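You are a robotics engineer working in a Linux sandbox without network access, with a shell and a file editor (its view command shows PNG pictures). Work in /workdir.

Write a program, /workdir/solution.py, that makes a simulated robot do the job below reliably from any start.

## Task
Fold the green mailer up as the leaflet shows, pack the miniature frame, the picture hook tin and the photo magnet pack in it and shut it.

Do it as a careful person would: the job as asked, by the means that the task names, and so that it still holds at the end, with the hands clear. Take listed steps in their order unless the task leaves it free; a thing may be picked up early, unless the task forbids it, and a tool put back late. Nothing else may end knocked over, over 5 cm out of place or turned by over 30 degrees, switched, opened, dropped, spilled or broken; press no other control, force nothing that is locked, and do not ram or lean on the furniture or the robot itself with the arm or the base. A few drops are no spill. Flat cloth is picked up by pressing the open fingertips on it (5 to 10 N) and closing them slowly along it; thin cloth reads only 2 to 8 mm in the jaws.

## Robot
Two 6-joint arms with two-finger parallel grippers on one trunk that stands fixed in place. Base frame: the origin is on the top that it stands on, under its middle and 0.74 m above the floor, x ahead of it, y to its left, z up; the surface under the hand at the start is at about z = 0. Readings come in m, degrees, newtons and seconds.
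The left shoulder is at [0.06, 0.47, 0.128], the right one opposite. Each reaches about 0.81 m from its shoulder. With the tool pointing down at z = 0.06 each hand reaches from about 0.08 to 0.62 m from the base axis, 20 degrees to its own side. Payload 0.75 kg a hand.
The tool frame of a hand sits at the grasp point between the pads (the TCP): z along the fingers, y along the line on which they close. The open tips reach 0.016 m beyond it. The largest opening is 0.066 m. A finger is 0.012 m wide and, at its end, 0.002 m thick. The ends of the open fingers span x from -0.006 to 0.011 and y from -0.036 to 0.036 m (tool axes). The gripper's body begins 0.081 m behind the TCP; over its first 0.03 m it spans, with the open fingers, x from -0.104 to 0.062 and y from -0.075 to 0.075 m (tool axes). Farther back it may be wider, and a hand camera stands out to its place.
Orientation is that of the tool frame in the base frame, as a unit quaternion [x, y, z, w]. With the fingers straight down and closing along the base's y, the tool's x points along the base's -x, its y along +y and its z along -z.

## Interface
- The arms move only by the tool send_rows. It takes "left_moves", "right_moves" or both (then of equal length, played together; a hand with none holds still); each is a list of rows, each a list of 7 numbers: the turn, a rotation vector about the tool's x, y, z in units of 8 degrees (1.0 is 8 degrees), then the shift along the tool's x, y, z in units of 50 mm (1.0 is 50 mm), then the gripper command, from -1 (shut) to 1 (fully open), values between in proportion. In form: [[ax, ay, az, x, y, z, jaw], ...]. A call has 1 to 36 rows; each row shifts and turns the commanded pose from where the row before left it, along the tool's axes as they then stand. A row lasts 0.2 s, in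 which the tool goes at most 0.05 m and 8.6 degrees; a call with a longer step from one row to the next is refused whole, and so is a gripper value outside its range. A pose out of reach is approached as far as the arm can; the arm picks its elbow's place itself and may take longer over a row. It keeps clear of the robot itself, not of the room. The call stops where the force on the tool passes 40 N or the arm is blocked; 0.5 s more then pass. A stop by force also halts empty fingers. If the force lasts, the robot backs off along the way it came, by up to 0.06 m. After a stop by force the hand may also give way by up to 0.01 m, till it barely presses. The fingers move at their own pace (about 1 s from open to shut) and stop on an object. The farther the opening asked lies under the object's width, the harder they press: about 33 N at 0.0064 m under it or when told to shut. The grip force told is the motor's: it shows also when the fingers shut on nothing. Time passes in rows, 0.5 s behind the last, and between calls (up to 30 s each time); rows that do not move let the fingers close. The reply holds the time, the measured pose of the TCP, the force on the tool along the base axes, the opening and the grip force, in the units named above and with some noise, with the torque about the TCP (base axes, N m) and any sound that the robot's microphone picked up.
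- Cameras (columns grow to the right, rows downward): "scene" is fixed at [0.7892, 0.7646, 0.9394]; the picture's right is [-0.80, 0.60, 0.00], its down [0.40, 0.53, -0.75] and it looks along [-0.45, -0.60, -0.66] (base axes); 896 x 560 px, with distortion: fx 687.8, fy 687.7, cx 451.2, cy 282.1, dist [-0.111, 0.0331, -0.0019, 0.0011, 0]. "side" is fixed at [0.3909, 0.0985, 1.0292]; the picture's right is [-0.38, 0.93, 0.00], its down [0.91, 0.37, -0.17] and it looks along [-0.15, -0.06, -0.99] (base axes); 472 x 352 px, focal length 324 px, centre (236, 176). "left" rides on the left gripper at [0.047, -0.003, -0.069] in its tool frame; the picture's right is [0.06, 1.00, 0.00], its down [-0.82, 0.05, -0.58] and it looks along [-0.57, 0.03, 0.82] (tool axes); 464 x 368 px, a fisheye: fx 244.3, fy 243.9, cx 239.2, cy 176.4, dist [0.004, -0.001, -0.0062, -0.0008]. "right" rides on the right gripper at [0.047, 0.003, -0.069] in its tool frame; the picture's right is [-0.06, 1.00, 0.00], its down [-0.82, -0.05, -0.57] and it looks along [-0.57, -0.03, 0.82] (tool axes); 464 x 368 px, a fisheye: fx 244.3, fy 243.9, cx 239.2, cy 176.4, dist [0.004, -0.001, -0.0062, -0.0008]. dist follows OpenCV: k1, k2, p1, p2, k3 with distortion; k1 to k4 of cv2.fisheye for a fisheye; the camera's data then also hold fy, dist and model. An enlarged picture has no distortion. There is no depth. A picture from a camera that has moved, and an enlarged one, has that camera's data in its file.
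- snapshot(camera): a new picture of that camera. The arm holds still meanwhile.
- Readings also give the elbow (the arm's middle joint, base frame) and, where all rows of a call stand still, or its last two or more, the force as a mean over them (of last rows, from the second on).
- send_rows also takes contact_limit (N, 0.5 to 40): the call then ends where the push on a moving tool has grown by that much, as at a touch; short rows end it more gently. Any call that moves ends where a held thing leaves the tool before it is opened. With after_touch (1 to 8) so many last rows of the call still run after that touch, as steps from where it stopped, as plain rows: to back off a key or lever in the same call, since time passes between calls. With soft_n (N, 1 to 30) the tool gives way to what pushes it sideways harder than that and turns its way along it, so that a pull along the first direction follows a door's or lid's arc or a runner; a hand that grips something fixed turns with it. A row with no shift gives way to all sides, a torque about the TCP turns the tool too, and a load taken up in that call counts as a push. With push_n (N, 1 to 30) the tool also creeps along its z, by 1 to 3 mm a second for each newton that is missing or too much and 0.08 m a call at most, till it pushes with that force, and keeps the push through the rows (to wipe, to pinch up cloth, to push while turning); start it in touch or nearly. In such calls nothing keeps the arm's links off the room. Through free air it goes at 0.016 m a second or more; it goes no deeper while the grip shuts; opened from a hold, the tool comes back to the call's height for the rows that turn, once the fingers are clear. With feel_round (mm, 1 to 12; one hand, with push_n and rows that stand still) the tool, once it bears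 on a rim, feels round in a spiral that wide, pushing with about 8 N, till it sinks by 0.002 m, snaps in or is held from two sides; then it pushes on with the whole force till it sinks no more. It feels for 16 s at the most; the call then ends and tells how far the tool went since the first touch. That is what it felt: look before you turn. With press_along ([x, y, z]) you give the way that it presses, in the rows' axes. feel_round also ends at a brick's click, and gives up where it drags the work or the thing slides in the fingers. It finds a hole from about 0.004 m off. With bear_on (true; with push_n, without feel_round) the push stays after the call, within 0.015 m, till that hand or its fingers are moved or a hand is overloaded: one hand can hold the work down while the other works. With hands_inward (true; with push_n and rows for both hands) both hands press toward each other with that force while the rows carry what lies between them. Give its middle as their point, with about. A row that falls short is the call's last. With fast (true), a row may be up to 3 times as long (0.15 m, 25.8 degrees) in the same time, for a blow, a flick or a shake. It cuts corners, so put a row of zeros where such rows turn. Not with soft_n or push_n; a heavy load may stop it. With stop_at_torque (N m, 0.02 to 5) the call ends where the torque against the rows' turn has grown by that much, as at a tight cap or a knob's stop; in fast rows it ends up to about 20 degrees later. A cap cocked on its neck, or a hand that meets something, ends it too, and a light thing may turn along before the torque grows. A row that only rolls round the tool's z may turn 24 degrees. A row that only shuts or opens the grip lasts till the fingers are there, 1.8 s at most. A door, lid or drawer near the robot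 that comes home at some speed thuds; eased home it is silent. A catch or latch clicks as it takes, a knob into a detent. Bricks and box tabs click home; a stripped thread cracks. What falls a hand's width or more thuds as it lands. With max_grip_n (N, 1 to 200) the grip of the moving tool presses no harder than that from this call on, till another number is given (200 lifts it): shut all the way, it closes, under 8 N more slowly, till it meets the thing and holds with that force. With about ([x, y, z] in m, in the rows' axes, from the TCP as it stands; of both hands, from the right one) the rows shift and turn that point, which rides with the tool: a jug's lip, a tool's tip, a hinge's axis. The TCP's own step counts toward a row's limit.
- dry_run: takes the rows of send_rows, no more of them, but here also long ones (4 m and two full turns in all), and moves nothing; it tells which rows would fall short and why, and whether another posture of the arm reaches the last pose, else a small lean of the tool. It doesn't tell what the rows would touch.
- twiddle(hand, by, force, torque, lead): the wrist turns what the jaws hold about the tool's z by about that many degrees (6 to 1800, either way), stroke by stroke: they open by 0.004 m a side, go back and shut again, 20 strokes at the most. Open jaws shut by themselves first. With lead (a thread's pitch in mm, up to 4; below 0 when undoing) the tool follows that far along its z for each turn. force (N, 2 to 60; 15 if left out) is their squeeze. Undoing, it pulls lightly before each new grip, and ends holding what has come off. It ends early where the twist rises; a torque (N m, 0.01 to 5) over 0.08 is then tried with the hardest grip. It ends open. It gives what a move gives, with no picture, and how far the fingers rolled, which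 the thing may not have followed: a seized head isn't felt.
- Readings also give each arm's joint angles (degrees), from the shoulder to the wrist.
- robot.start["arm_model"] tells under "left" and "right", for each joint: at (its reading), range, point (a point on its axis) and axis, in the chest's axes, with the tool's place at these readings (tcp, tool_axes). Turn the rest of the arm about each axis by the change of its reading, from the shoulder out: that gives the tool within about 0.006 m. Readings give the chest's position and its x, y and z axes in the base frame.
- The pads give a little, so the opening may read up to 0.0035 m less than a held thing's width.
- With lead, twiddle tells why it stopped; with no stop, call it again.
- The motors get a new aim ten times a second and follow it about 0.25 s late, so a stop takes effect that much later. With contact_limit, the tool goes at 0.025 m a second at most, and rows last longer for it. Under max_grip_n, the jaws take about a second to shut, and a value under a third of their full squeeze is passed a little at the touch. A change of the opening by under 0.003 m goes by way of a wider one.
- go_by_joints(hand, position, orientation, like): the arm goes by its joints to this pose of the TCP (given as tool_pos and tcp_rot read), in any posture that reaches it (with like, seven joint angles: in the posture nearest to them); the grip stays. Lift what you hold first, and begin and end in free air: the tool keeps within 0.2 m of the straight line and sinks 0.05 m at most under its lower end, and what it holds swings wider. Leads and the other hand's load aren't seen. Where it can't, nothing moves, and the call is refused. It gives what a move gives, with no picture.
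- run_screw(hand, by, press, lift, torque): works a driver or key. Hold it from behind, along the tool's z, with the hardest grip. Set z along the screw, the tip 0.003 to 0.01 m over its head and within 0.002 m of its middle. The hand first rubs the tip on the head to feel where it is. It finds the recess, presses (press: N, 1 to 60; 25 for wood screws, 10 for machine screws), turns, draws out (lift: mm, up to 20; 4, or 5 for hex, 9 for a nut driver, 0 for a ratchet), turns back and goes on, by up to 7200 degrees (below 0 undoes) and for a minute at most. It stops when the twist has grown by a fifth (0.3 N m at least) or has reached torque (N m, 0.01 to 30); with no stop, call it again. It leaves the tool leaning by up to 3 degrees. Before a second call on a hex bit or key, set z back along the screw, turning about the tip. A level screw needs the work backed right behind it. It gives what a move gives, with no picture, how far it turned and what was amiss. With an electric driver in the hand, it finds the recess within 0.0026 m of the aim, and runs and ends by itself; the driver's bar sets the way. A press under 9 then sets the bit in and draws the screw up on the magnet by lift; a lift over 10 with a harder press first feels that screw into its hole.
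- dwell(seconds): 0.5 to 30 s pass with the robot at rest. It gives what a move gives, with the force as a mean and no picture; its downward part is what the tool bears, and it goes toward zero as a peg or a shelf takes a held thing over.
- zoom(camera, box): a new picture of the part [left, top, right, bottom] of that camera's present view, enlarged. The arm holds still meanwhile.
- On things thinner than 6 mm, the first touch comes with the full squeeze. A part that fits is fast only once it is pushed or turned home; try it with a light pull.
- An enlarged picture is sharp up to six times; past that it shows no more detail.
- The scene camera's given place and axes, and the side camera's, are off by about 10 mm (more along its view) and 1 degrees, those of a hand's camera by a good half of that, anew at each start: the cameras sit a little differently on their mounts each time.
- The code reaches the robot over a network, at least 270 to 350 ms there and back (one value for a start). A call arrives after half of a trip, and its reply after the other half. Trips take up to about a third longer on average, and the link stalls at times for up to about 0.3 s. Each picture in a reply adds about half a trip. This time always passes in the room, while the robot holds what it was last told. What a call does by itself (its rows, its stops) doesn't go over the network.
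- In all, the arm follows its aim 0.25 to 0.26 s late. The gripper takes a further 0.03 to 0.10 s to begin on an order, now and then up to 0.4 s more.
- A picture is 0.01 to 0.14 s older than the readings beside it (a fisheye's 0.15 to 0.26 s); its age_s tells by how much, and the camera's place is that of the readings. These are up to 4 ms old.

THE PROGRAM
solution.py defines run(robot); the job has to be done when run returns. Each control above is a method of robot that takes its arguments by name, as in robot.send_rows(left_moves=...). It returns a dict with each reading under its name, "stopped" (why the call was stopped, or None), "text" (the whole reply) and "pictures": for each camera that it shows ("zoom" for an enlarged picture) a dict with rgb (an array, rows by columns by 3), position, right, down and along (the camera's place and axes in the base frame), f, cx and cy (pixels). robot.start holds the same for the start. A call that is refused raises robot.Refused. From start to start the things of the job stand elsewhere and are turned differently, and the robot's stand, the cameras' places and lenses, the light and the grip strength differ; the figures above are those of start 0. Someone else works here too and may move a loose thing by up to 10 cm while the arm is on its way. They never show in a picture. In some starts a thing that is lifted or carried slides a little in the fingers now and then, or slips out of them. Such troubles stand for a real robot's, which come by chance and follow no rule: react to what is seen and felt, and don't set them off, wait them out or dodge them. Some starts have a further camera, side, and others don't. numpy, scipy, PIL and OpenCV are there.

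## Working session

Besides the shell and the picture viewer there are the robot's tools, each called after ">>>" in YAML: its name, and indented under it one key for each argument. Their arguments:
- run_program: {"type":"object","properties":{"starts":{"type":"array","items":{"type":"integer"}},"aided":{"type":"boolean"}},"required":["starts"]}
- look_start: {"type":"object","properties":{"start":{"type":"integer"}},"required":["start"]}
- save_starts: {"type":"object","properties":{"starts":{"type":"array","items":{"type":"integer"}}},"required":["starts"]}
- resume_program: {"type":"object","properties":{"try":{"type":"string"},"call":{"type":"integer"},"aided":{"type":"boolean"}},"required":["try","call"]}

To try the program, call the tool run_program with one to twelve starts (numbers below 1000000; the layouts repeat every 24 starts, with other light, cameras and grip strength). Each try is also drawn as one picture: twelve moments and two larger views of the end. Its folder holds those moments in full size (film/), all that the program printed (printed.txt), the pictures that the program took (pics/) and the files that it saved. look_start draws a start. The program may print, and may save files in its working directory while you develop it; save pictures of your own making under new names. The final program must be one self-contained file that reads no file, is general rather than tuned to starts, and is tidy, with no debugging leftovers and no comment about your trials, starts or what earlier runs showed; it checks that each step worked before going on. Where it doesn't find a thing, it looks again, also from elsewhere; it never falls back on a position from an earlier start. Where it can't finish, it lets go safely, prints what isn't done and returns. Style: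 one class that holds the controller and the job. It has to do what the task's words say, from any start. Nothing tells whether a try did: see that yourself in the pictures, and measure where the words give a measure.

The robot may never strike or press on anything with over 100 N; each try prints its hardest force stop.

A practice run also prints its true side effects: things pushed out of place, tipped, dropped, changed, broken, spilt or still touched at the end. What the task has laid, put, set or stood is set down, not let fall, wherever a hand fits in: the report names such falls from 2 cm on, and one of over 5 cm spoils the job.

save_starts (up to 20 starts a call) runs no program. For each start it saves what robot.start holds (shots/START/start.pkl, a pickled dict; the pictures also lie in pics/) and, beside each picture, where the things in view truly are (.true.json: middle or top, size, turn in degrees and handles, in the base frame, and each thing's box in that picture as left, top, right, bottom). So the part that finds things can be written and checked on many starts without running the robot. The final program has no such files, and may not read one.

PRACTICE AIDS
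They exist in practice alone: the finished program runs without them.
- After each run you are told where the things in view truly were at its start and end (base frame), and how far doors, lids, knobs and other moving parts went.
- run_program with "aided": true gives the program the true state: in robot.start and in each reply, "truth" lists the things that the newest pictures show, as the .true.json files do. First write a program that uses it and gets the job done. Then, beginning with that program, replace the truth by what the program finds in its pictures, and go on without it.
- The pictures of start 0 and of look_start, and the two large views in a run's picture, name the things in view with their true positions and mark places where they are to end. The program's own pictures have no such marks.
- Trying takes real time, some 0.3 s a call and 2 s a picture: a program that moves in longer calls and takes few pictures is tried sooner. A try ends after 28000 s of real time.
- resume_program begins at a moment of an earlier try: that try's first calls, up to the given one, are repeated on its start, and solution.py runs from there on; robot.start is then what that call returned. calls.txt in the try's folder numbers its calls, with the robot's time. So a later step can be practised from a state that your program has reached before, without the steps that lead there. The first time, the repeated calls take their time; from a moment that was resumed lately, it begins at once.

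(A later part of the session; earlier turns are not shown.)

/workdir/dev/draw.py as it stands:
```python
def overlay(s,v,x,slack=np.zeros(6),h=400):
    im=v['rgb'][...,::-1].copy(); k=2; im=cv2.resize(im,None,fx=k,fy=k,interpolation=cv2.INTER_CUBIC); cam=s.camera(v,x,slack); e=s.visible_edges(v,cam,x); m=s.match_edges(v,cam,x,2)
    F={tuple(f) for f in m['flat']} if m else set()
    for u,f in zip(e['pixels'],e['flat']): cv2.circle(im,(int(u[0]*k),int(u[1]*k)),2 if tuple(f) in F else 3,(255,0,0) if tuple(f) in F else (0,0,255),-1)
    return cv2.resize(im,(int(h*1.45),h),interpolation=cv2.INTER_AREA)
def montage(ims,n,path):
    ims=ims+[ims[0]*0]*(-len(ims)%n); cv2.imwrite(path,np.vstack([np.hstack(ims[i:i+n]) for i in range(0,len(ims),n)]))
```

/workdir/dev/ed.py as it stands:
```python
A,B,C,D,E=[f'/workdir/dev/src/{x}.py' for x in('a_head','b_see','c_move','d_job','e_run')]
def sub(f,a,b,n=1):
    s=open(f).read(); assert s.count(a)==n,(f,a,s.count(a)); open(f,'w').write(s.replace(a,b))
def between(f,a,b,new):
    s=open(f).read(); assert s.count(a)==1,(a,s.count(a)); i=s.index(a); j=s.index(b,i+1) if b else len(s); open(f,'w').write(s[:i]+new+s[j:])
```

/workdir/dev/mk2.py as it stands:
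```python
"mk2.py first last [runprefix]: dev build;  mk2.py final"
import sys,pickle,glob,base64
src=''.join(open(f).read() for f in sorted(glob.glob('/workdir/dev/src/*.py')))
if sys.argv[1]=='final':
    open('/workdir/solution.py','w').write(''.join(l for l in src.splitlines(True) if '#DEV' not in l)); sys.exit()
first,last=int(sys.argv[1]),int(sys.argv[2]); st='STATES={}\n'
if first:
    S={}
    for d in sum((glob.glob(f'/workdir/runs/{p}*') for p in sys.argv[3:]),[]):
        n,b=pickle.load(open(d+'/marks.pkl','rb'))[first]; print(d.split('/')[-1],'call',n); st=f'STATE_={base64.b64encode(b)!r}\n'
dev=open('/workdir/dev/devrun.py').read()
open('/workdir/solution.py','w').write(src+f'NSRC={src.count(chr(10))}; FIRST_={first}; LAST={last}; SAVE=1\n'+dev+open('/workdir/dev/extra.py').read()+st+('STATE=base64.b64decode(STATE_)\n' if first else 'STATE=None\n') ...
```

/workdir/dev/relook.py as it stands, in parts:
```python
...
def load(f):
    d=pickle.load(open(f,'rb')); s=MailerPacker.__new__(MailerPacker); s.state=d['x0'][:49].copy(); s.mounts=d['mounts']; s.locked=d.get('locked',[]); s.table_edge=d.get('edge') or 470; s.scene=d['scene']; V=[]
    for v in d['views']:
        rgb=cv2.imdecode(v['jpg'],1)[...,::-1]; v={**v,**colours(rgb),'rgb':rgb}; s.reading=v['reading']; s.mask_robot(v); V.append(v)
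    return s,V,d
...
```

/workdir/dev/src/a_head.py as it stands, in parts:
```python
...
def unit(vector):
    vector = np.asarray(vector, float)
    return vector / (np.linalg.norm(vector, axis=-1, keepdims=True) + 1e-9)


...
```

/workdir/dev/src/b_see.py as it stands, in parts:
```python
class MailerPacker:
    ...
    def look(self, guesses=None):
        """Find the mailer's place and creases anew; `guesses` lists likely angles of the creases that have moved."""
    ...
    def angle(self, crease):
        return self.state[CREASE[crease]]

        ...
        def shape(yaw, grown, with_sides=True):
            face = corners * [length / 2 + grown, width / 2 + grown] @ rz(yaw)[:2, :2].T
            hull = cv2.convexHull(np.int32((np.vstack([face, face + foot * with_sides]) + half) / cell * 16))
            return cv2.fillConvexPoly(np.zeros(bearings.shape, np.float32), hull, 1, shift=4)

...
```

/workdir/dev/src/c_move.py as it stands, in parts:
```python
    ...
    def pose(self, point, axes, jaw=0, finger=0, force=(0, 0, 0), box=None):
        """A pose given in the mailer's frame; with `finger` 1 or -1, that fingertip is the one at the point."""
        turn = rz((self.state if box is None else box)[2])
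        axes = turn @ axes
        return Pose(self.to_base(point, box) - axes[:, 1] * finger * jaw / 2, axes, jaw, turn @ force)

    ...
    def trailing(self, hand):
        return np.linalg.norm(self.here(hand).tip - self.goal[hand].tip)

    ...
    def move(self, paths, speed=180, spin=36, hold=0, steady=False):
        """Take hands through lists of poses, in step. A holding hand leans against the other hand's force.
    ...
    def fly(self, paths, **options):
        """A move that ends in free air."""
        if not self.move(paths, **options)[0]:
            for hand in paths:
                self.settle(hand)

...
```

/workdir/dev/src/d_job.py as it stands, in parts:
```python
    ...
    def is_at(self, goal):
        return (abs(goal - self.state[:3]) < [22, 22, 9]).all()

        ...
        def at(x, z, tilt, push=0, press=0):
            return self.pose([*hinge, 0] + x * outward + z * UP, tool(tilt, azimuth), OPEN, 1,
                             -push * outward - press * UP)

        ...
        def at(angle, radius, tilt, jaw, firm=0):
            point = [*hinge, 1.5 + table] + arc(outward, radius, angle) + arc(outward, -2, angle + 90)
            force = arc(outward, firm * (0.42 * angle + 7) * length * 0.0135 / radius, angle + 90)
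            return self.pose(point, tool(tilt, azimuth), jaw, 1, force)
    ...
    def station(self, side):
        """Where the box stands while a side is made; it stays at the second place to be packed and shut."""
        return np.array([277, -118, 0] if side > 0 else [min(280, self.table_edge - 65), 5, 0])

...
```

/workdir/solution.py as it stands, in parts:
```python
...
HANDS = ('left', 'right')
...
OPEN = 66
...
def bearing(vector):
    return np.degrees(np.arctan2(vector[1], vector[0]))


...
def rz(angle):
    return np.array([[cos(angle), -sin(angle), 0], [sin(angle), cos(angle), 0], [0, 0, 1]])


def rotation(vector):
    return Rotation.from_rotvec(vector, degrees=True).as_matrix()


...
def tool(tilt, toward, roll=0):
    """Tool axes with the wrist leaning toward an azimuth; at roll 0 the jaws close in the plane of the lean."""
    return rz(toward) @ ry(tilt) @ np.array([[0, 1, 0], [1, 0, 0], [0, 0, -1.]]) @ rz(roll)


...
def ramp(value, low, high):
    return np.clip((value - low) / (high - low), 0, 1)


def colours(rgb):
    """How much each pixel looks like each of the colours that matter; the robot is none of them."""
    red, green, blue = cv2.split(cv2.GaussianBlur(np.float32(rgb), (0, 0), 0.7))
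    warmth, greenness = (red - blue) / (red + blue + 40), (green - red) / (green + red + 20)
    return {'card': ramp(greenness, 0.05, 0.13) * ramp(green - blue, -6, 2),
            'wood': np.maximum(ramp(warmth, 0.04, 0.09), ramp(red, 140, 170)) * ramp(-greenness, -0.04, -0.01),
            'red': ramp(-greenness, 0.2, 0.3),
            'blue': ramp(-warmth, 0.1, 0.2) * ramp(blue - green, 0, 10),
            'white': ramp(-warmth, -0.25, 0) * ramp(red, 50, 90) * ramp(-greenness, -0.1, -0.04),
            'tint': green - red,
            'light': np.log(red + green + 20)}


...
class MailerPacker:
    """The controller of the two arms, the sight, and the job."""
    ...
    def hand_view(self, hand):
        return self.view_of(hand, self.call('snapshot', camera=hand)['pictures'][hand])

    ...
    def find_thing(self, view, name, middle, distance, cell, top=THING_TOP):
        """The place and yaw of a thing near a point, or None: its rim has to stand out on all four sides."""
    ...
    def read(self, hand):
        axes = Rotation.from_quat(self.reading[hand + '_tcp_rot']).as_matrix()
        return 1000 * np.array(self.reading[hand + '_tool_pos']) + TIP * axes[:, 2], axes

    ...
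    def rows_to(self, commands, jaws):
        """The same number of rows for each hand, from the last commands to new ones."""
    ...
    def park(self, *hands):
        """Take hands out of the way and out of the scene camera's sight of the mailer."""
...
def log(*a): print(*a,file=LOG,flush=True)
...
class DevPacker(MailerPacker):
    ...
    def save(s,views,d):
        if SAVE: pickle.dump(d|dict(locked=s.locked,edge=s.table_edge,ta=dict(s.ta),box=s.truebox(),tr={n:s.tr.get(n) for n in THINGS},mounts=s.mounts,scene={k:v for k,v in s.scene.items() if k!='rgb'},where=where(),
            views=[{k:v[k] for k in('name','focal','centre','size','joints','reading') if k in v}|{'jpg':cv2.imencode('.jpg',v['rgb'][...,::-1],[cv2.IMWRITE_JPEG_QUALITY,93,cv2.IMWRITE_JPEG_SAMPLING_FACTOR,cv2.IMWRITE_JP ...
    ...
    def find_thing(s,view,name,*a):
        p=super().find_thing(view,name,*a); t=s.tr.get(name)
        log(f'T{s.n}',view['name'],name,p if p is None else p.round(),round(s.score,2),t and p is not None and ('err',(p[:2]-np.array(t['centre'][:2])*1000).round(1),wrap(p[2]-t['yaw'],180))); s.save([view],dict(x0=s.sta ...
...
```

```bash
cd /workdir; cat dev/things.py | head -40; python3 - <<'E'
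import json,glob,numpy as np
for s in range(24):
    T={}
    for f in glob.glob(f'shots/{s}/pics/*.true.json'):
        d=json.load(open(f)); d=d if isinstance(d,list) else d.get('things',d.get('truth'))
        for t in d: T[t['name']]=t
    o=[]
    for n in ('miniature frame','picture hook tin','photo magnet pack'):
        if n in T:
            c=np.array(T[n]['centre'][:2])*1000; o.append(f"{c.round().astype(int)} y{T[n]['yaw']:.0f} d{np.hypot(*(c-[60,470])):.0f}")
        else: o.append('-')
    print(s,' | '.join(o),[n for n in T if 'mailer' not in n and n not in('miniature frame','picture hook tin','photo magnet pack')])
E
python3 - <<'E'
import pickle,cv2,numpy as np
ims=[]
for n in (410,413,415,417,457,459):
    d=pickle.load(open(f'/workdir/runs/074_start17/look{n:04d}.pkl','rb')); im=cv2.imdecode(d['views'][0]['jpg'],1); ims.append(cv2.resize(im,(600,420)))
cv2.imwrite('/tmp/m.jpg',np.vstack([np.hstack(ims[:3]),np.hstack(ims[3:])]))
E
```

```text
"replay find_thing on saved looks"
exec(open('/workdir/dev/relook.py').read().split("if __name__")[0])
ims=[]
for f in sys.argv[1:]:
    s,V,d=load(f)
    if 'thing' not in d: continue
    n,a=d['thing']; s.table_edge=470; v=V[0]; p=s.find_thing(v,n,*a); t=d['tr'][n]
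    print(f.split('runs/')[-1],v['name'],n,p,round(s.score,2),t and np.round(np.array(t['centre'])*1000))
    c=v[THINGS[n][2]]; ims+=[cv2.resize(i,(480,340),interpolation=cv2.INTER_AREA) for i in (np.ascontiguousarray(v['rgb'][...,::-1]),np.dstack([c*255]*3).astype(np.uint8))]
if ims: montage(ims,4,'/tmp/m.jpg')
0 [125 318] y-114 d165 | [203 284] y-114 d235 | [280 250] y-114 d311 ['gift tray']
1 [ 26 316] y-87 d158 | [110 320] y-87 d158 | [195 323] y-87 d200 []
2 [311 467] y-179 d251 | [312 382] y-179 d267 | [313 297] y-179 d306 ['gift tray']
3 [368 298] y75 d353 | [286 320] y75 d271 | [204 342] y75 d193 ['gift tray']
4 [  4 314] y-93 d166 | [ 89 310] y-93 d163 | [174 306] y-93 d200 ['gift tray']
5 [ 17 307] y-94 d169 | [102 301] y-94 d174 | [187 295] y-94 d216 ['gift tray']
6 [225 256] y-23 d270 | [258 335] y-23 d240 | [291 413] y-23 d238 ['gift tray']
7 [247 238] y6 d298 | [238 322] y6 d231 | [229 407] y6 d180 []
8 [247 312] y92 d245 | [162 310] y92 d190 | [ 77 308] y92 d163 ['gift tray']
9 [214 269] y-46 d253 | [275 328] y-46 d258 | [336 387] y-46 d288 ['gift tray']
10 [193 323] y110 d198 | [113 295] y110 d183 | [ 33 266] y110 d206 []
11 [336 328] y103 d310 | [253 308] y103 d252 | [170 289] y103 d212 ['gift tray']
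12 [222 281] y-45 d249 | [282 342] y-45 d256 | [342 402] y-45 d290 ['gift tray']
13 [207 389] y-144 d168 | [257 321] y-144 d247 | [307 252] y-144 d329 []
14 [ 35 229] y-89 d242 | [120 230] y-89 d247 | [205 232] y-89 d279 ['gift tray']
15 [263 465] y180 d203 | [262 380] y180 d221 | [262 295] y180 d267 ['gift tray']
16 [ 13 308] y-92 d169 | [ 98 305] y-92 d169 | [183 301] y-92 d209 ['gift tray']
17 [ 24 257] y-76 d216 | [107 278] y-76 d198 | [189 298] y-76 d215 ['gift tray']
18 [186 256] y-95 d248 | [270 248] y-95 d306 | [355 241] y-95 d373 ['gift tray']
19 [231 404] y-155 d183 | [267 327] y-155 d252 | [303 250] y-155 d328 ['gift tray']
20 [ 13 248] y-76 d227 | [ 96 269] y-76 d204 | [178 290] y-76 d215 ['gift tray']
21 [ 320 -490] y18 d995 | [ 294 -409] y18 d910 | [ 267 -329] y18 d825 ['gift tray']
22 [ 29 307] y-84 d166 | [113 315] y-84 d164 | [198 324] y-84 d201 []
23 [236 468] y167 d176 | [217 385] y167 d179 | [199 302] y167 d218 ['gift tray']
```

View /tmp/m.jpg

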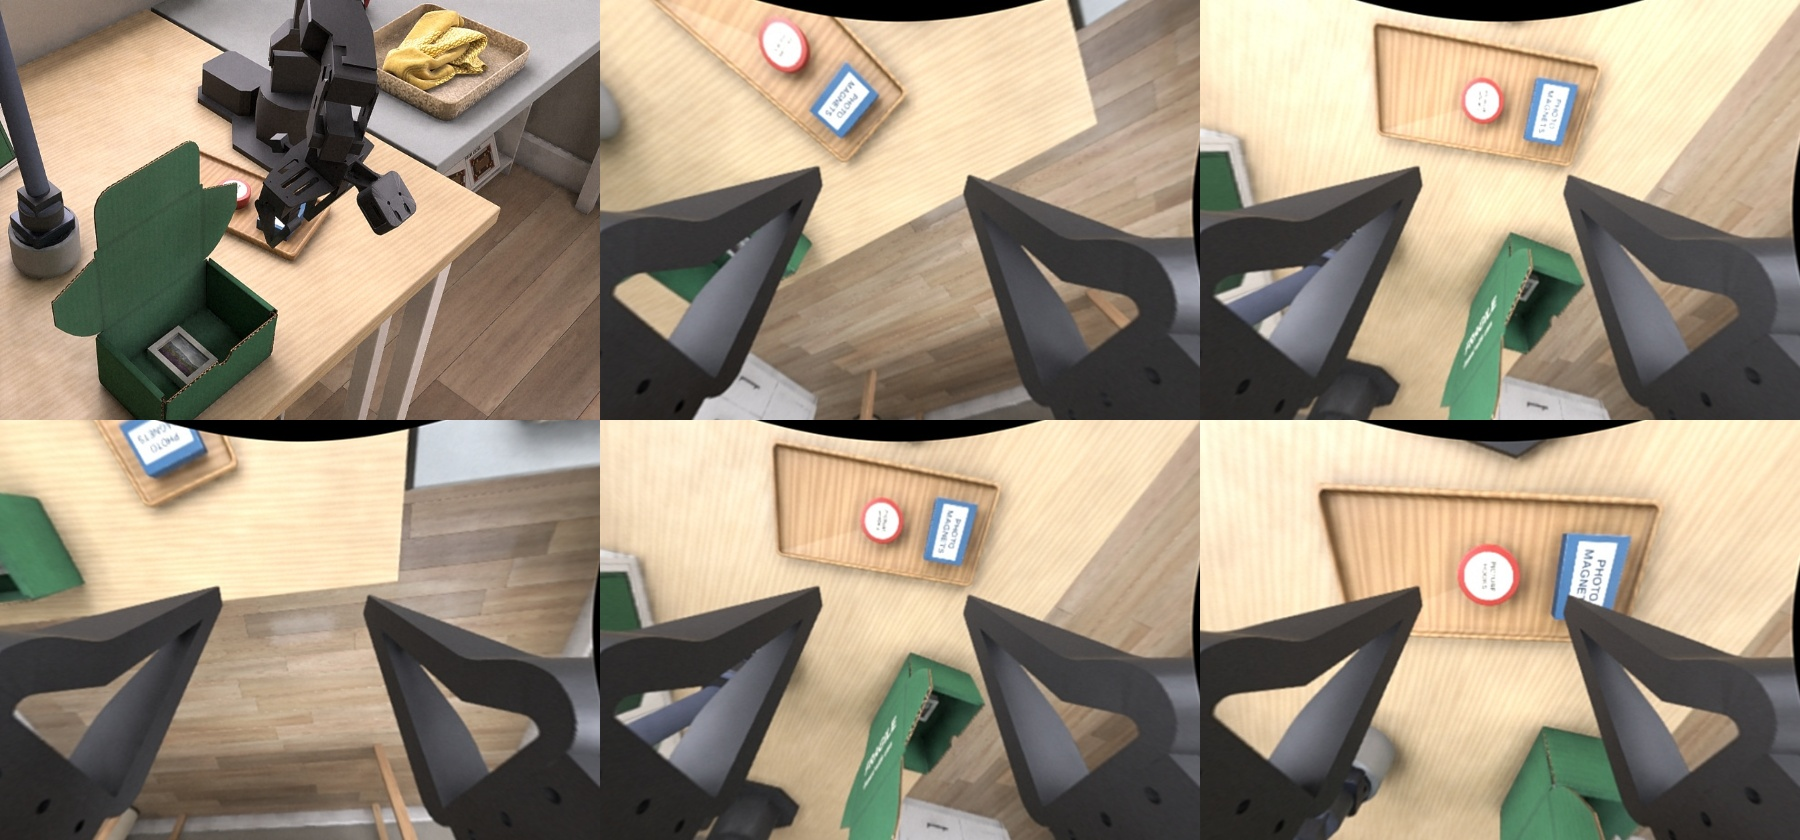

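```bash
cd /workdir; cp -r dev/src dev/src_074; cat > dev/extra.py <<'E'
def lid_gap(s):
    g=MailerPacker.lid_gap(s); log('GAP',g,s.tops,'lid',s.ta.get('lid'),'tuck',s.ta.get('tuck')); s.save([s.hand_view('right')],dict(x0=s.state.copy(),x=s.state.copy(),gap=g)); return g
DevPacker.lid_gap=lid_gap
E
python3 dev/mk2.py final; cat >> solution.py <<'E'
def run(robot):
    s=MailerPacker(robot); s.park(*HANDS)
    def dry(x,y,axes,jaw=OPEN):
        old=dict(s.sent); rows=[]
        for z in (110,10):
            rows+=s.rows_to({'left':(np.array([x,y,z],float),axes)},{'left':jaw})['left']
        s.sent=old
        try: return robot.dry_run(left_moves=rows)
        except robot.Refused as e: return {'text':'REFUSED '+str(e)}
    r=dry(207,392,tool(12,36,-90)); print(r)
    r=dry(250,322,tool(12,36,-90)); print(r)
    for nm,ax in [('t20',tool(20,36,-90)),('t30',tool(30,36,-90)),('t0',tool(0,36,-90)),('rev',tool(12,216,-90)),('rev0',tool(0,216,-90)),('side',rotation(10*rz(36)[:,0])@tool(12,36,-90)),('side-',rotation(-10*rz(36)[:,0])@tool(12,36,-90)),('skew',tool(12,24,-90)),('skew',tool(12,48,-90)),('away',tool(12,-28,-90))]:
        print(nm,dry(207,392,ax)['text'][:260].replace('\n',' '))
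    for turn in (0,64,-64):
        print('turn',turn)
        for y in range(480,279,-20):
            print(y,''.join('X' if 'body' in (t:=dry(x,y,tool(12,bearing([x-60,y-470])+turn,-90))['text']) else 'o' if 'short by' in t else '.' for x in range(0,261,20)))
E
python3 - <<'E'
exec(open('/workdir/dev/ed.py').read())
sub(A,"""            'red': ramp(-greenness, 0.2, 0.3),""","""            'red': ramp(-greenness, 0.1, 0.2) * ramp((red - 2 * green + blue) / (red + green + 20), 0.06, 0.15),""")
E
cat > /tmp/th.py <<'E'
exec(open('/workdir/dev/relook.py').read().split("if __name__")[0])
for f in sys.argv[1:]:
    d=pickle.load(open(f,'rb'))
    if 'thing' not in d: continue
    s,V,d=load(f)
    n,a=d['thing']; s.table_edge=d['edge']; v=V[0]; p=s.find_thing(v,n,*a); t=d['tr'][n]
    print(f.split('runs/')[-1][4:].replace('/look',' ').replace('.pkl',''),v['name'][0],n.split()[-1],round(s.score,2),None if p is None or not t else np.round(p[:2]-np.array(t['centre'][:2])*1000).astype(int))
E
python3 /tmp/th.py runs/074_start*/look*.pkl | awk '{k=$1; printf "%s", (k!=p? "\n" k ": " : "| "); p=k; $1="";$2=""; printf "%s ", $0}'
```

```text
start0:   s frame 0.45 [1 6] |   l frame 0.79 [4 3] |   l frame 0.87 [4 2] |   s tin 0.78 [3 4] |   l tin 0.85 [3 2] |   l tin 0.87 [4 2] |   l tin 0.85 [4 2] |   s pack 0.72 [4 4] |   l pack 0.85 [3 2] |   l pack 0.92 [4 1] 
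start12:   s frame 0.64 [8 5] |   l frame 0.83 [5 2] |   l frame 0.73 [9 3] |   s tin 0.85 [8 6] |   l tin 0.86 [2 2] |   l tin 0.85 [2 3] |   l tin 0.89 [9 3] |   s pack 0.51 [8 8] |   l pack 0.75 [0 5] |   l pack 0.93 [10 3] 
start13:   s frame 0.52 [ 1 11] |   l frame 0.59 [0 3] |   s frame 0.52 [ 1 11] |   l frame 0.6 [0 3] |   s frame 0.52 [ 1 11] |   l frame 0.59 [0 3] 
start14:   s frame 0.42 None |   l frame 0.42 None |   l frame 0.67 [5 3] |   l frame 0.78 [ 1 -1] |   l frame 0.87 [4 3] |   s tin 0.42 None |   l tin 0.8 [0 2] |   l tin 0.88 [1 2] |   l tin 0.85 [4 3] |   s pack 0.42 None |   l pack 0.7 [1 4] |   l pack 0.74 [-1 2] |   l pack 0.91 [5 4] 
start15:   s frame 0.81 [9 1] |   l frame 0.78 [7 3] |   l frame 0.74 [7 2] |   s tin 0.81 [10 2] |   l tin 0.85 [8 2] |   l tin 0.88 [7 2] |   s pack 0.78 [10 3] |   l pack 0.75 [7 2] |   l pack 0.87 [7 2] 
start17:   s frame 0.42 None |   l frame 0.42 None |   l frame 0.59 [0 1] |   l frame 0.76 [-2 -2] |   l frame 0.91 [-2 -3] |   s tin 0.42 None |   l tin 0.69 [-3 -4] |   l tin 0.75 [-1 -2] |   l tin 0.42 None |   s tin 0.42 None |   l tin 0.57 [-3 -4] |   l tin 0.73 [-1 -2] |   l tin 0.42 None |   s tin 0.42 None |   l tin 0.73 [-3 -4] |   l tin 0.77 [-1 0] |   l tin 0.87 [-2 -3] |   l tin 0.84 [-3 -2] |   s pack 0.42 None |   l pack 0.75 [-1 -2] |   l pack 0.86 [-1 -2] |   l pack 0.91 [-2 -3] 
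start18:   s frame 0.6 [2 6] |   l frame 0.84 [ 3 -2] |   l frame 0.82 [ 2 -2] |   s tin 0.85 [2 4] |   l tin 0.9 [ 4 -2] |   l tin 0.89 [ 1 -2] |   s pack 0.59 [5 3] |   l pack 0.77 [ 3 -1] |   l pack 0.9 [ 1 -1] 
start19:   s frame 0.42 None |   l frame 0.78 [5 0] |   l frame 0.83 [3 0] |   l frame 0.85 [ 5 -1] |   s tin 0.42 None |   l tin 0.89 [ 3 -1] |   l tin 0.9 [4 0] |   l tin 0.83 [ 6 -1] |   s pack 0.48 [7 0] |   l pack 0.83 [4 0] |   l pack 0.92 [7 0] 
start3:   s frame 0.64 [ 2 12] |   l frame 0.82 [0 7] |   l frame 0.78 [6 6] |   s tin 0.42 None |   l tin 0.86 [-2 6] |   l tin 0.88 [0 6] |   l tin 0.88 [6 7] |   s pack 0.42 None |   l pack 0.62 [2 4] |   l pack 0.75 [0 5] |   l pack 0.91 [6 7] 
start5:   s frame 0.44 [ 1 11] |   l frame 0.84 [ 4 -2] |   l frame 0.79 [5 3] |   s tin 0.42 None |   l tin 0.65 [ 0 -1] |   l tin 0.82 [4 3] |   l tin 0.88 [ 3 -1] |   l tin 0.84 [5 2] |   s pack 0.42 None |   l pack 0.69 [1 1] |   l pack 0.8 [1 1] |   l pack 0.9 [5 2] 
start7:   s frame 0.78 [-3 6] |   l frame 0.84 [-3 5] |   l frame 0.76 [-3 5] |   s tin 0.92 [-4 6] |   l tin 0.89 [-6 5] |   l tin 0.87 [-4 5] |   s pack 0.74 [-3 7] |   l pack 0.78 [-8 3] |   s pack 0.76 [-4 6] |   l pack 0.77 [-8 5] |   l pack 0.91 [-3 4] 
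start9:   s frame 0.57 [2 5] |   l frame 0.81 [3 3] |   l frame 0.58 [4 3] |   s tin 0.42 None |   l tin 0.89 [1 4] |   l tin 0.89 [2 3] |   l tin 0.88 [3 4] |   s pack 0.42 None |   l pack 0.71 [0 3] |   l pack 0.76 [2 4] |   l pack 0.87 [4 4] 
```

>>> run_program:
  starts: [13]
  aided: true

```text
start 13: the program ran to its end; ended at 133 s after 475 calls; force stops 0; side effects: none; picture: runs/075_start13/film.png
truly, at the start (base frame, m): green mailer middle [0.301, -0.123, 0.002], turned 93.0 degrees; miniature frame middle [0.207, 0.389, 0.013], turned -144.0 degrees; green mailer inside top [0.297, -0.123, 0.003], turned 93.0 degrees; picture hook tin middle [0.257, 0.321, 0.013], turned -144.0 degrees; photo magnet pack middle [0.307, 0.252, 0.013], turned -144.0 degrees; green mailer right outer wall middle [0.295, 0.006, 0.002], turned to -0.0 degrees (shut 90.0, open 0.0); green mailer right wall top middle [0.293, 0.045, 0.002], turned to 0.0 degrees (shut 90.0, open 0.0); green mailer right back ear middle [0.205, -0.012, 0.002], turned to 0.0 degrees (shut 90.0, open 0.0); green mailer right inner wall middle [0.292, 0.083, 0.002], turned to 0.0 degrees (shut 90.0, open 0.0); green mailer right front ear middle [0.386, -0.004, 0.002], turned to -0.0 degrees (shut 90.0, open 0.0); green mailer back wall middle [0.209, -0.127, 0.002], turned to -0.0 degrees (shut 90.0, open 0.0); green mailer front wall middle [0.393, -0.119, 0.002], turned to 0.0 degrees (shut 90.0, open 0.0); green mailer right lid wing middle [0.114, -0.023, 0.002], turned to 0.0 degrees (shut 90.0, open 0.0); green mailer lid middle [0.119, -0.132, 0.002], turned to -0.0 degrees (shut 90.0, open 0.0); green mailer left outer wall middle [0.307, -0.252,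 0.002], turned to -0.0 degrees (shut 90.0, open 0.0); green mailer left back ear middle [0.216, -0.242, 0.002], turned to 0.0 degrees (shut 90.0, open 0.0)
truly, at the end (base frame, m): green mailer middle [0.301, -0.123, 0.002], turned 93.0 degrees; miniature frame middle [0.207, 0.389, 0.013], turned -144.0 degrees; green mailer inside top [0.297, -0.123, 0.003], turned 93.0 degrees; picture hook tin middle [0.257, 0.321, 0.013], turned -144.0 degrees; photo magnet pack middle [0.307, 0.252, 0.013], turned -144.0 degrees; gift tray middle [0.257, 0.321, 0.006], turned -144.0 degrees; green mailer left inner wall middle [0.311, -0.329, 0.002], turned to 0.0 degrees (shut 90.0, open 0.0); green mailer left wall top middle [0.309, -0.291, 0.002], turned to 0.0 degrees (shut 90.0, open 0.0); green mailer left outer wall middle [0.307, -0.252, 0.002], turned to -0.0 degrees (shut 90.0, open 0.0); green mailer left back ear middle [0.216, -0.242, 0.002], turned to 0.0 degrees (shut 90.0, open 0.0); green mailer left lid wing middle [0.124, -0.24, 0.002], turned to 0.0 degrees (shut 90.0, open 0.0); green mailer left front ear middle [0.397, -0.234, 0.002], turned to -0.0 degrees (shut 90.0, open 0.0); green mailer back wall middle [0.209, -0.127, 0.002], turned to -0.0 degrees (shut 90.0, open 0.0); green mailer lid middle [0.119, -0.132, 0.002], turned to -0.0 degrees (shut 90.0, open 0.0); green mailer front wall middle [0.393, -0.119, 0.002], turned to 0.0 degrees (shut 90.0, open 0.0); green mailer right inner wall middle [0.292, 0.083, 0.002], turned to 0.0 degrees (shut 90.0, open 0.0)
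truly, parts that move: green mailer right outer wall turns from 90 (shut) to 0 (open) degrees: -0 at the start, -0 to -0 on the way, -0 at the end; green mailer right wall top turns from 90 (shut) to 0 (open) degrees: 0 at the start, 0 to 0 on the way, 0 at the end; green mailer right back ear turns from 90 (shut) to 0 (open) degrees: 0 at the start, 0 to 0 on the way, 0 at the end; green mailer right inner wall turns from 90 (shut) to 0 (open) degrees: 0 at the start, 0 to 0 on the way, 0 at the end; green mailer right front ear turns from 90 (shut) to 0 (open) degrees: -0 at the start, -0 to -0 on the way, -0 at the end; green mailer back wall turns from 90 (shut) to 0 (open) degrees: -0 at the start, -0 to -0 on the way, -0 at the end; green mailer front wall turns from 90 (shut) to 0 (open) degrees: 0 at the start, 0 to 0 on the way, 0 at the end; green mailer right lid wing turns from 90 (shut) to 0 (open) degrees: 0 at the start, 0 to 0 on the way, 0 at the end
 'now': -0.0, 'shut_open': [90.0, 0.0]}, {'name': 'green mailer front wall', 'centre': [0.393, -0.119, 0.002], 'moves': 'turns', 'axis': [0.05, -1.0, 0.0], 'pivot': [0.358, -0.121, 0.002], 'now': 0.0, 'shut_open': [90.0, 0.0]}, {'name': 'green mailer right inner wall', 'centre': [0.292, 0.083, 0.002], 'handles': [[0.29, 0.11, 0.002]], 'moves': 'turns', 'axis': [1.0, 0.05, 0.0], 'pivot': [0.293, 0.048, 0.002], 'now': 0.0, 'shut_open': [90.0, 0.0]}], 'pictures': {}}
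t20 every row is in reach
t30 every row is in reach
t0 left hand would fall short: row 7, 8 (row 7: the arm would meet the robot's body; short by 0.004 m and 0.0 degrees; no clear posture reaches the last pose from here; it does with the tool turned by [2.0, 15.0, 0.0] degrees about the base axes)
rev left hand would fall short: row 19, 20 (row 19: the arm would meet the robot's body; short by 0.011 m and 0.0 degrees; no clear posture reaches the last pose from here; it does with the tool turned by [24.0, 17.0, 7.0] degrees about the base axes)
rev0 left hand would fall short: row 20 (row 20: the arm would meet the robot's body; short by 0.034 m and 0.0 degrees; no clear posture reaches the last pose from here; it does with the tool turned by [2.0, 15.0, 0.0] degrees about the base axes)
side every row is in reach
side- left hand would fall short: row 7, 8 (row 7: the arm would meet the robot's body; short by 0.007 m and 0.0 degrees; no clear posture reaches the last pose from here; it does with the tool turned by [-9.0, 12.0, -3.0] degrees about the base axes)
skew every row is in reach
skew left hand would fall short: row 9 (row 9: the arm would meet the robot's body; short by 0.032 m and 0.0 degrees; no clear posture reaches the last pose from here; it does with the tool turned by [-1.0, 15.0, -2.0] degrees about the base axes)
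away every row is in reach
turn 0
480 XXXXXXXXX.....
460 XXXXXXXXXX....
440 XXXXXXXXXX....
420 XXXXXXXXX.....
400 XXXXXXXXX.....
380 XXXXXXXX......
360 .XXXXXX.......
340 ..............
320 ..............
300 ..............
280 ..............
turn 64
480 XXXXXXXXXXXX..
460 XXXXXXXXXXXX..
440 XXXXXXXXXXX...
420 XXXXXXXXXXX...
400 XXXXXXXXXXX...
380 XXXXXXXXXXX...
360 XXXXXXXXXX....
340 XXXXXXXXXX....
320 XXXXXXXX......
300 .X............
280 ..............
turn -64
480 XXXXXXXXXXXX..
460 XXXXXXXXXXXX..
440 XXoXXXXXXXXX..
420 ooXXXXXXXXXX..
400 ooXXXXXXXXXX..
380 oXXXXXXXXXX...
360 oXXXXXXXXX....
340 XXXXXXXXX.....
320 XXXXXXX.......
300 XXXXX.........
280 ..............
```

```bash
cd /workdir; python3 - <<'E'
exec(open('/workdir/dev/ed.py').read())
between(D,"        def at(inward, outward, z, jaw=OPEN, firm=0, leaning=1):","        self.move({hand: [at(20, -27, 44, 40, 0, 0.6)",'''        def at(inward, outward, z, jaw=OPEN, firm=0, leaning=1):
            tilt = np.interp(z, [16, 30], [50, 55]) if way > 0 else np.interp(outward, [-16, 24], [73, 56])
            point = (way * (56.5 - inward + leaning * lean * z), side * (90 + outward), z)
            force = firm * unit([-way * outward, -side * inward, 0])
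            return self.pose(point, tool(tilt, 90 * side, 90), jaw, -way * side, force)

        if not self.is_at(self.station(side)):
            raise RuntimeError('the box was pushed out of place')
        self.fly({hand: [at(30, 130, 100), at(12, 90, 40)]})
        if self.angle(ear) < 15:
            self.fly({hand: at(12, 60, 24)})
            self.move({hand: [at(12, 22, 18), at(36, 28, 16), at(52, 34, 16, 48, 0.3), at(66, 34, 18, 40, 0.5),
                              at(74, 27, 23, 36, 0.5)]}, speed=80)
            self.fly({hand: [at(50, 45, 24), at(44, 68, 28)]})
        self.fly({hand: at(-24, 67, 26)})
        self.move({hand: [at(-25, 38, 18), at(-5, 38, 17), at(12, 34, 17, firm=0.3), at(26, 25, 21, firm=0.6)]},
                  speed=80)
        if self.trailing(hand) > 12:
            self.fly({hand: [at(-20, 35, 24), at(-24, 75, 34), at(12, 90, 60)]}, speed=80)
            self.look({ear: (15, 40, -10)})
            return
        self.move({hand: [at(34, 12, 28, firm=0.8), at(37, -2, 35, firm=1), at(36, -16, 41, firm=1),
                          at(32, -27, 44, firm=1)]}, speed=80)
''')
E
grep -n "at(20, -27" -B3 -A3 dev/src/d_job.py; ls shots/21/pics; python3 - <<'E'
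import cv2,numpy as np,glob
a=[cv2.imread(f) for f in sorted(glob.glob('/workdir/shots/21/pics/*.png'))]
a=[cv2.resize(i,(int(i.shape[1]*560/i.shape[0]),560)) for i in a]
cv2.imwrite('/tmp/m.jpg',np.hstack(a[-2:]))
E
python3 -c "
import json,glob
for f in glob.glob('/workdir/shots/21/pics/*scene*.json'):
    d=json.load(open(f)); print(f, str(d)[:900])
"
```

```text
319-            return
320-        self.move({hand: [at(34, 12, 28, firm=0.8), at(37, -2, 35, firm=1), at(36, -16, 41, firm=1),
321-                          at(32, -27, 44, firm=1)]}, speed=80)
322:        self.move({hand: [at(20, -27, 44, 40, 0, 0.6), at(8, -27, 44, 16, 0, 0.3),
323-                          at(1.5 - 1.5 * way, -27, 44, 0, 0, 0)]}, speed=40, hold=2)
324-        squeezed = self.opening(hand) > TWO_LAYERS
325-        self.fly({hand: [at(23, -27, 44, 20, 0, 0), *(at(43, y, 44, 40, 0, 0) for y in (-27, -27, -3, 45)),
000_left.json
000_left.png
000_left.true.json
000_right.json
000_right.png
000_right.true.json
000_scene.json
000_scene.png
000_scene.true.json
000_side.json
000_side.png
000_side.true.json
/workdir/shots/21/pics/000_scene.json {'position': [-0.1828, -0.7482, 0.7494], 'right': [0.848, -0.53, 0.0], 'down': [-0.3354, -0.5366, -0.7743], 'along': [0.4104, 0.6566, -0.6328], 'f': 611.7, 'cx': 451.2, 'cy': 282.1, 'fy': 611.6, 'dist': [-0.111, 0.0331, -0.0019, 0.0011, 0], 'model': 'radial', 'age_s': 0.082}
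/workdir/shots/21/pics/000_scene.true.json {'time_s': 0.0, 'things': [{'name': 'green mailer', 'centre': [0.137, 0.065, 0.002], 'size': [0.186, 0.113, 0.003], 'yaw': -99.0, 'tilt': 0, 'foot_top_z': [0.0, 0.003], 'box': [321, 255, 408, 332]}, {'name': 'miniature frame', 'centre': [0.32, -0.49, 0.013], 'size': [0.072, 0.054, 0.016], 'yaw': 18.0, 'tilt': 0, 'foot_top_z': [0.005, 0.021], 'box': [625, 425, 685, 485]}, {'name': 'green mailer inside', 'top': [0.141, 0.065, 0.003], 'size': [0.142, 0.086], 'yaw': -99.0}, {'name': 'picture hook tin', 'centre': [0.294, -0.409, 0.013], 'size': [0.052, 0.052, 0.016], 'yaw': 18.0, 'tilt': 0, 'foot_top_z': [0.005, 0.021], 'box': [584, 407, 622, 442]}, {'name': 'photo magnet pack', 'centre': [0.267, -0.329, 0.013], 'size': [0.074, 0.05, 0.016], 'yaw': 18.0, 'tilt': 0, 'foot_top_z': [0.005, 0.021], 'box': [526, 372, 581, 423]}, {'name': 'gift tray', 'centre': [0.294, -0.409, 0.006], 'size': [0.13
```

View /tmp/m.jpg

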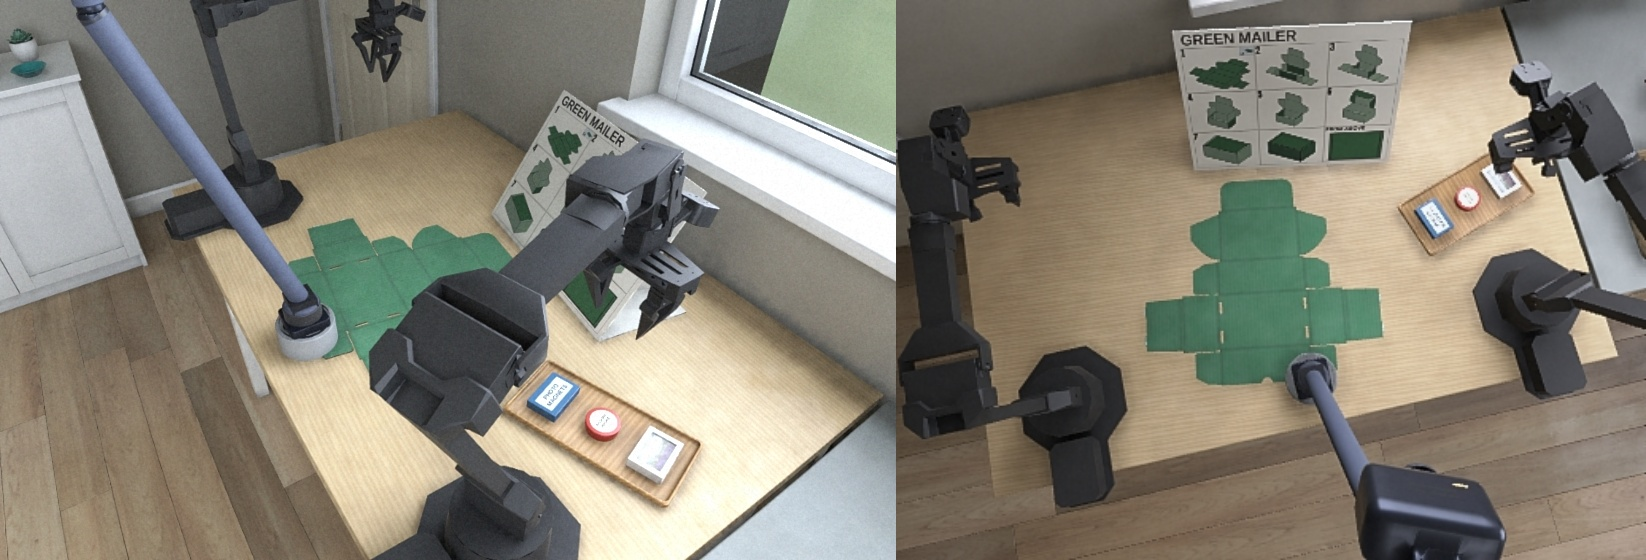

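```bash
cd /workdir; cat dev/mock2.py; python3 - <<'E'
import json,numpy as np,cv2
def ray(f,px):
    d=json.load(open(f'/workdir/shots/21/pics/000_{f}.json')); K=np.array([[d['f'],0,d['cx']],[0,d.get('fy',d['f']),d['cy']],[0,0,1]])
    u=cv2.undistortPoints(np.array([[px]],float),K,np.array(d.get('dist',[0]*5),float))[0,0]
    v=u[0]*np.array(d['right'])+u[1]*np.array(d['down'])+np.array(d['along']); return np.array(d['position'])*1000,v/np.linalg.norm(v)
k=352/560
S=lambda x,y:((x-896)*k,y*k)
for px in ((1192,170),(1392,160)):
    p,v=ray('side',S(*px)); print('foot',p-v*p[2]/v[2])
p,v=ray('scene',(493,217)); print('foot',p-v*p[2]/v[2])
p,v=ray('scene',(601,340)); print('foot',p-v*p[2]/v[2])
p,v=ray('side',S(1173,30)); q,w=ray('scene',(565,90)); t=np.linalg.lstsq(np.c_[v,-w],q-p,rcond=None)[0]; print('top',p+t[0]*v,q+t[1]*w)
for px in ((1000,560),(1612,357),(960,110)):
    p,v=ray('side',S(*px)); print('table',p-v*p[2]/v[2])
E
```

```text
"offline run on ideal arms over layouts: reach, limits, collisions"
import os,sys,pickle,json,glob,traceback; os.chdir('/tmp')
exec(compile(''.join(open(f).read() for f in sorted(glob.glob('/workdir/dev/src/*.py'))),'sol','exec'))
from scipy.spatial import cKDTree
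_c=open('/workdir/dev/chk.py').read(); _n={'np':np}; exec(_c[_c.index('def grid'):_c.index('def pdist')],_n)
_h=_n['hand'](0); _r=np.random.RandomState(0); C0=np.vstack(list(_h.values())); _k=_r.rand(len(C0))<0.15; FG=(np.sign(C0[:,1])*(np.arange(len(C0))<len(_h['fing'])))[_k]; C0=C0[_k]
def ri(v): return str(np.round(v).astype(int).tolist()).replace(' ','')
def segd(P,a,b): u=np.clip((P-a)@(b-a)/((b-a)@(b-a)),0,1); return np.linalg.norm(P-a-u[:,None]*(b-a),axis=1).min()
SEEN={}
class Mock:
    Refused=KeyError
    def cloud(m,h): p,R=m.P[h]; return (C0+np.outer(FG,[0,m.jaw[h]/2,0])+[0,0,15])@R.T+p
    def __init__(m,st):
        m.st=st; m.jaw={'left':66,'right':66}; m.start=pickle.load(open(f'/workdir/shots/{st}/start.pkl','rb')); m.T={t['name']:t for f in glob.glob(f'/workdir/shots/{st}/pics/*.true.json') for t in json.load(open(f))['things']}
        m.q={h:np.delete(m.start[h+'_joint angles'],2) for h in HANDS}; m.P={h:(np.array(m.start[h+'_tool_pos'])*1000,Rotation.from_quat(m.start[h+'_tcp_rot']).as_matrix()) for h in HANDS}; m.n=0; m.t=0
    def reply(m):
        r={'time':m.t,'stopped':None,'text':'click','pictures':{'scene':0}}; m.n+=1; m.t+=1
        for h in HANDS: r.update({h+'_tool_pos':m.P[h][0]/1000,h+'_tcp_rot':Rotation.from_matrix(m.P[h][1]).as_quat(),h+'_joint angles':np.insert(m.q[h],2,0),h+'_force':np.zeros(3),h+'_gripper_width':0.052})
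        return r
    def send_rows(m,left_moves=None,right_moves=None):
        Ws={h:{} for h in HANDS}
        for i in range(len(left_moves or right_moves)):
            m.t+=.2
            for h,rows in(('left',left_moves),('right',right_moves)):
                if not rows: continue
                r=rows[i]; W=Ws[h]; m.jaw[h]=(r[6]+1)*33
                p,R=m.P[h]; p=p+R@np.array(r[3:6])*50; R=R@rotation(np.array(r[:3])*8); m.P[h]=(p,R); q=inverse(h,p+TIP*R[:,2],R,m.q[h])
                low=lambda k,v,lim: W.__setitem__(k,min(W.get(k,999),round(v))) if v<lim else 0
                rr=np.hypot(*(p-200*R[:,2]-[60,470*SIDE[h],0])[:2])
                low('rmin',rr,175); low('rmax-',-rr,-565); low('q5',abs(q[4]),14)
                low(f'limit{np.argmin(np.minimum(q-JOINT_LOW,JOINT_HIGH-q))+1}',min((q-JOINT_LOW).min(),(JOINT_HIGH-q).min()),5); m.q[h]=q
                C=m.cloud(h); J=forward(h,q)[2]; low('self',segd(C[C0[:,0]<-60],J[2],J[3]),65)
                low('mast',(np.hypot(C[:,0],C[:,1])-np.where(C[:,2]<80,45,22)).min(),20); low('table',C[C0[:,2]<-70,2].min()+max(0,-(p+R[:,2]*TIP)[2]),8)
                o=HANDS[h=='left']
                if np.linalg.norm(p-m.P[o][0])<330: low('hands',cKDTree(C).query(m.cloud(o))[0].min(),12)
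        if os.environ.get("Q"): print(m.n,{h[0]:ri(m.q[h]) for h in HANDS})
        for h,W in Ws.items():
            for k,v in W.items(): SEEN.setdefault((' '.join(f'{f.name}:{f.lineno}' for f in traceback.extract_stack() if f.filename=='sol' and f.name not in('move','fly','go','play','call','insist','<lambda>')),h[0],k),[]).append(f'{m.st}:{v}')
        return m.reply()
    def go_by_joints(m,hand,position,orientation,like):
        R=Rotation.from_quat(orientation).as_matrix(); m.P[hand]=(np.array(position)*1000,R); m.q[hand]=inverse(hand,m.P[hand][0]+TIP*R[:,2],R,np.delete(like,2)); return m.reply()
    def dwell(m,seconds): return m.reply()
    def snapshot(m,camera): return m.reply()
class P(MailerPacker):
    nl=0
    def look(s,g=None,cameras=None): s.nl+=1; s.expect({k:v[0] for k,v in (g or {}).items()})
    def view_of(s,n,p): return {'name':n}
    def hand_view(s,h): return {'name':h}
    def scene_view(s,*a): return {'name':'scene'}
    def search(s,*a): t=s.robot.T['green mailer']; return np.array([t['centre'][0]*1000,t['centre'][1]*1000,wrap(t['yaw']-90)])
    def add_view(s,V,x,v): V.append(v); return x.copy()
    def calibrate(s,V,x,*a): return Fit(x,0,0,0)
    def lid_gap(s): return 0
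    def find_table_edge(s,V): return [340,420,460][s.robot.st%3]
    def find_thing(s,v,n,*a):
        t=s.robot.T.get(n) or s.robot.T['picture hook tin']; return np.array([t['centre'][0]*1000,t['centre'][1]*1000,t['yaw']])
for st in [int(a) for a in sys.argv[1:]] or [i for i in range(24) if i!=21]:
    M=Mock(st); s=P(M)
    try:
        for n,f in s.steps(): f()
        s.expect({'lid':52,'tuck':52}); s.shut(); s.clear_hands()
        if len(sys.argv)>1: print(st,'ok',M.n,'calls',s.nl,'looks',round(M.t),'s')
    except Exception as e: print(st,'FAIL',repr(e)[:150],[f'{f.name}:{f.lineno}' for f in traceback.extract_tb(e.__traceback__)[1:]])
for k,v in SEEN.items(): print(*k,len(v),' '.join(sorted(v,key=lambda x:int(x.split(':')[1]))[:5]))
foot [489.74582405 142.6256905    0.        ]
foot [ 415.95863161 -290.36531924    0.        ]
foot [503.72838102 174.43735085   0.        ]
foot [ 440.17138215 -244.93478819    0.        ]
top [617.50549743 108.40392282 295.06931532] [615.27577793 109.62295419 293.45995451]
table [-205.49826426  652.3714866     0.        ]
table [ -97.78140058 -616.81777299    0.        ]
table [744.05113618 621.75323284   0.        ]
```

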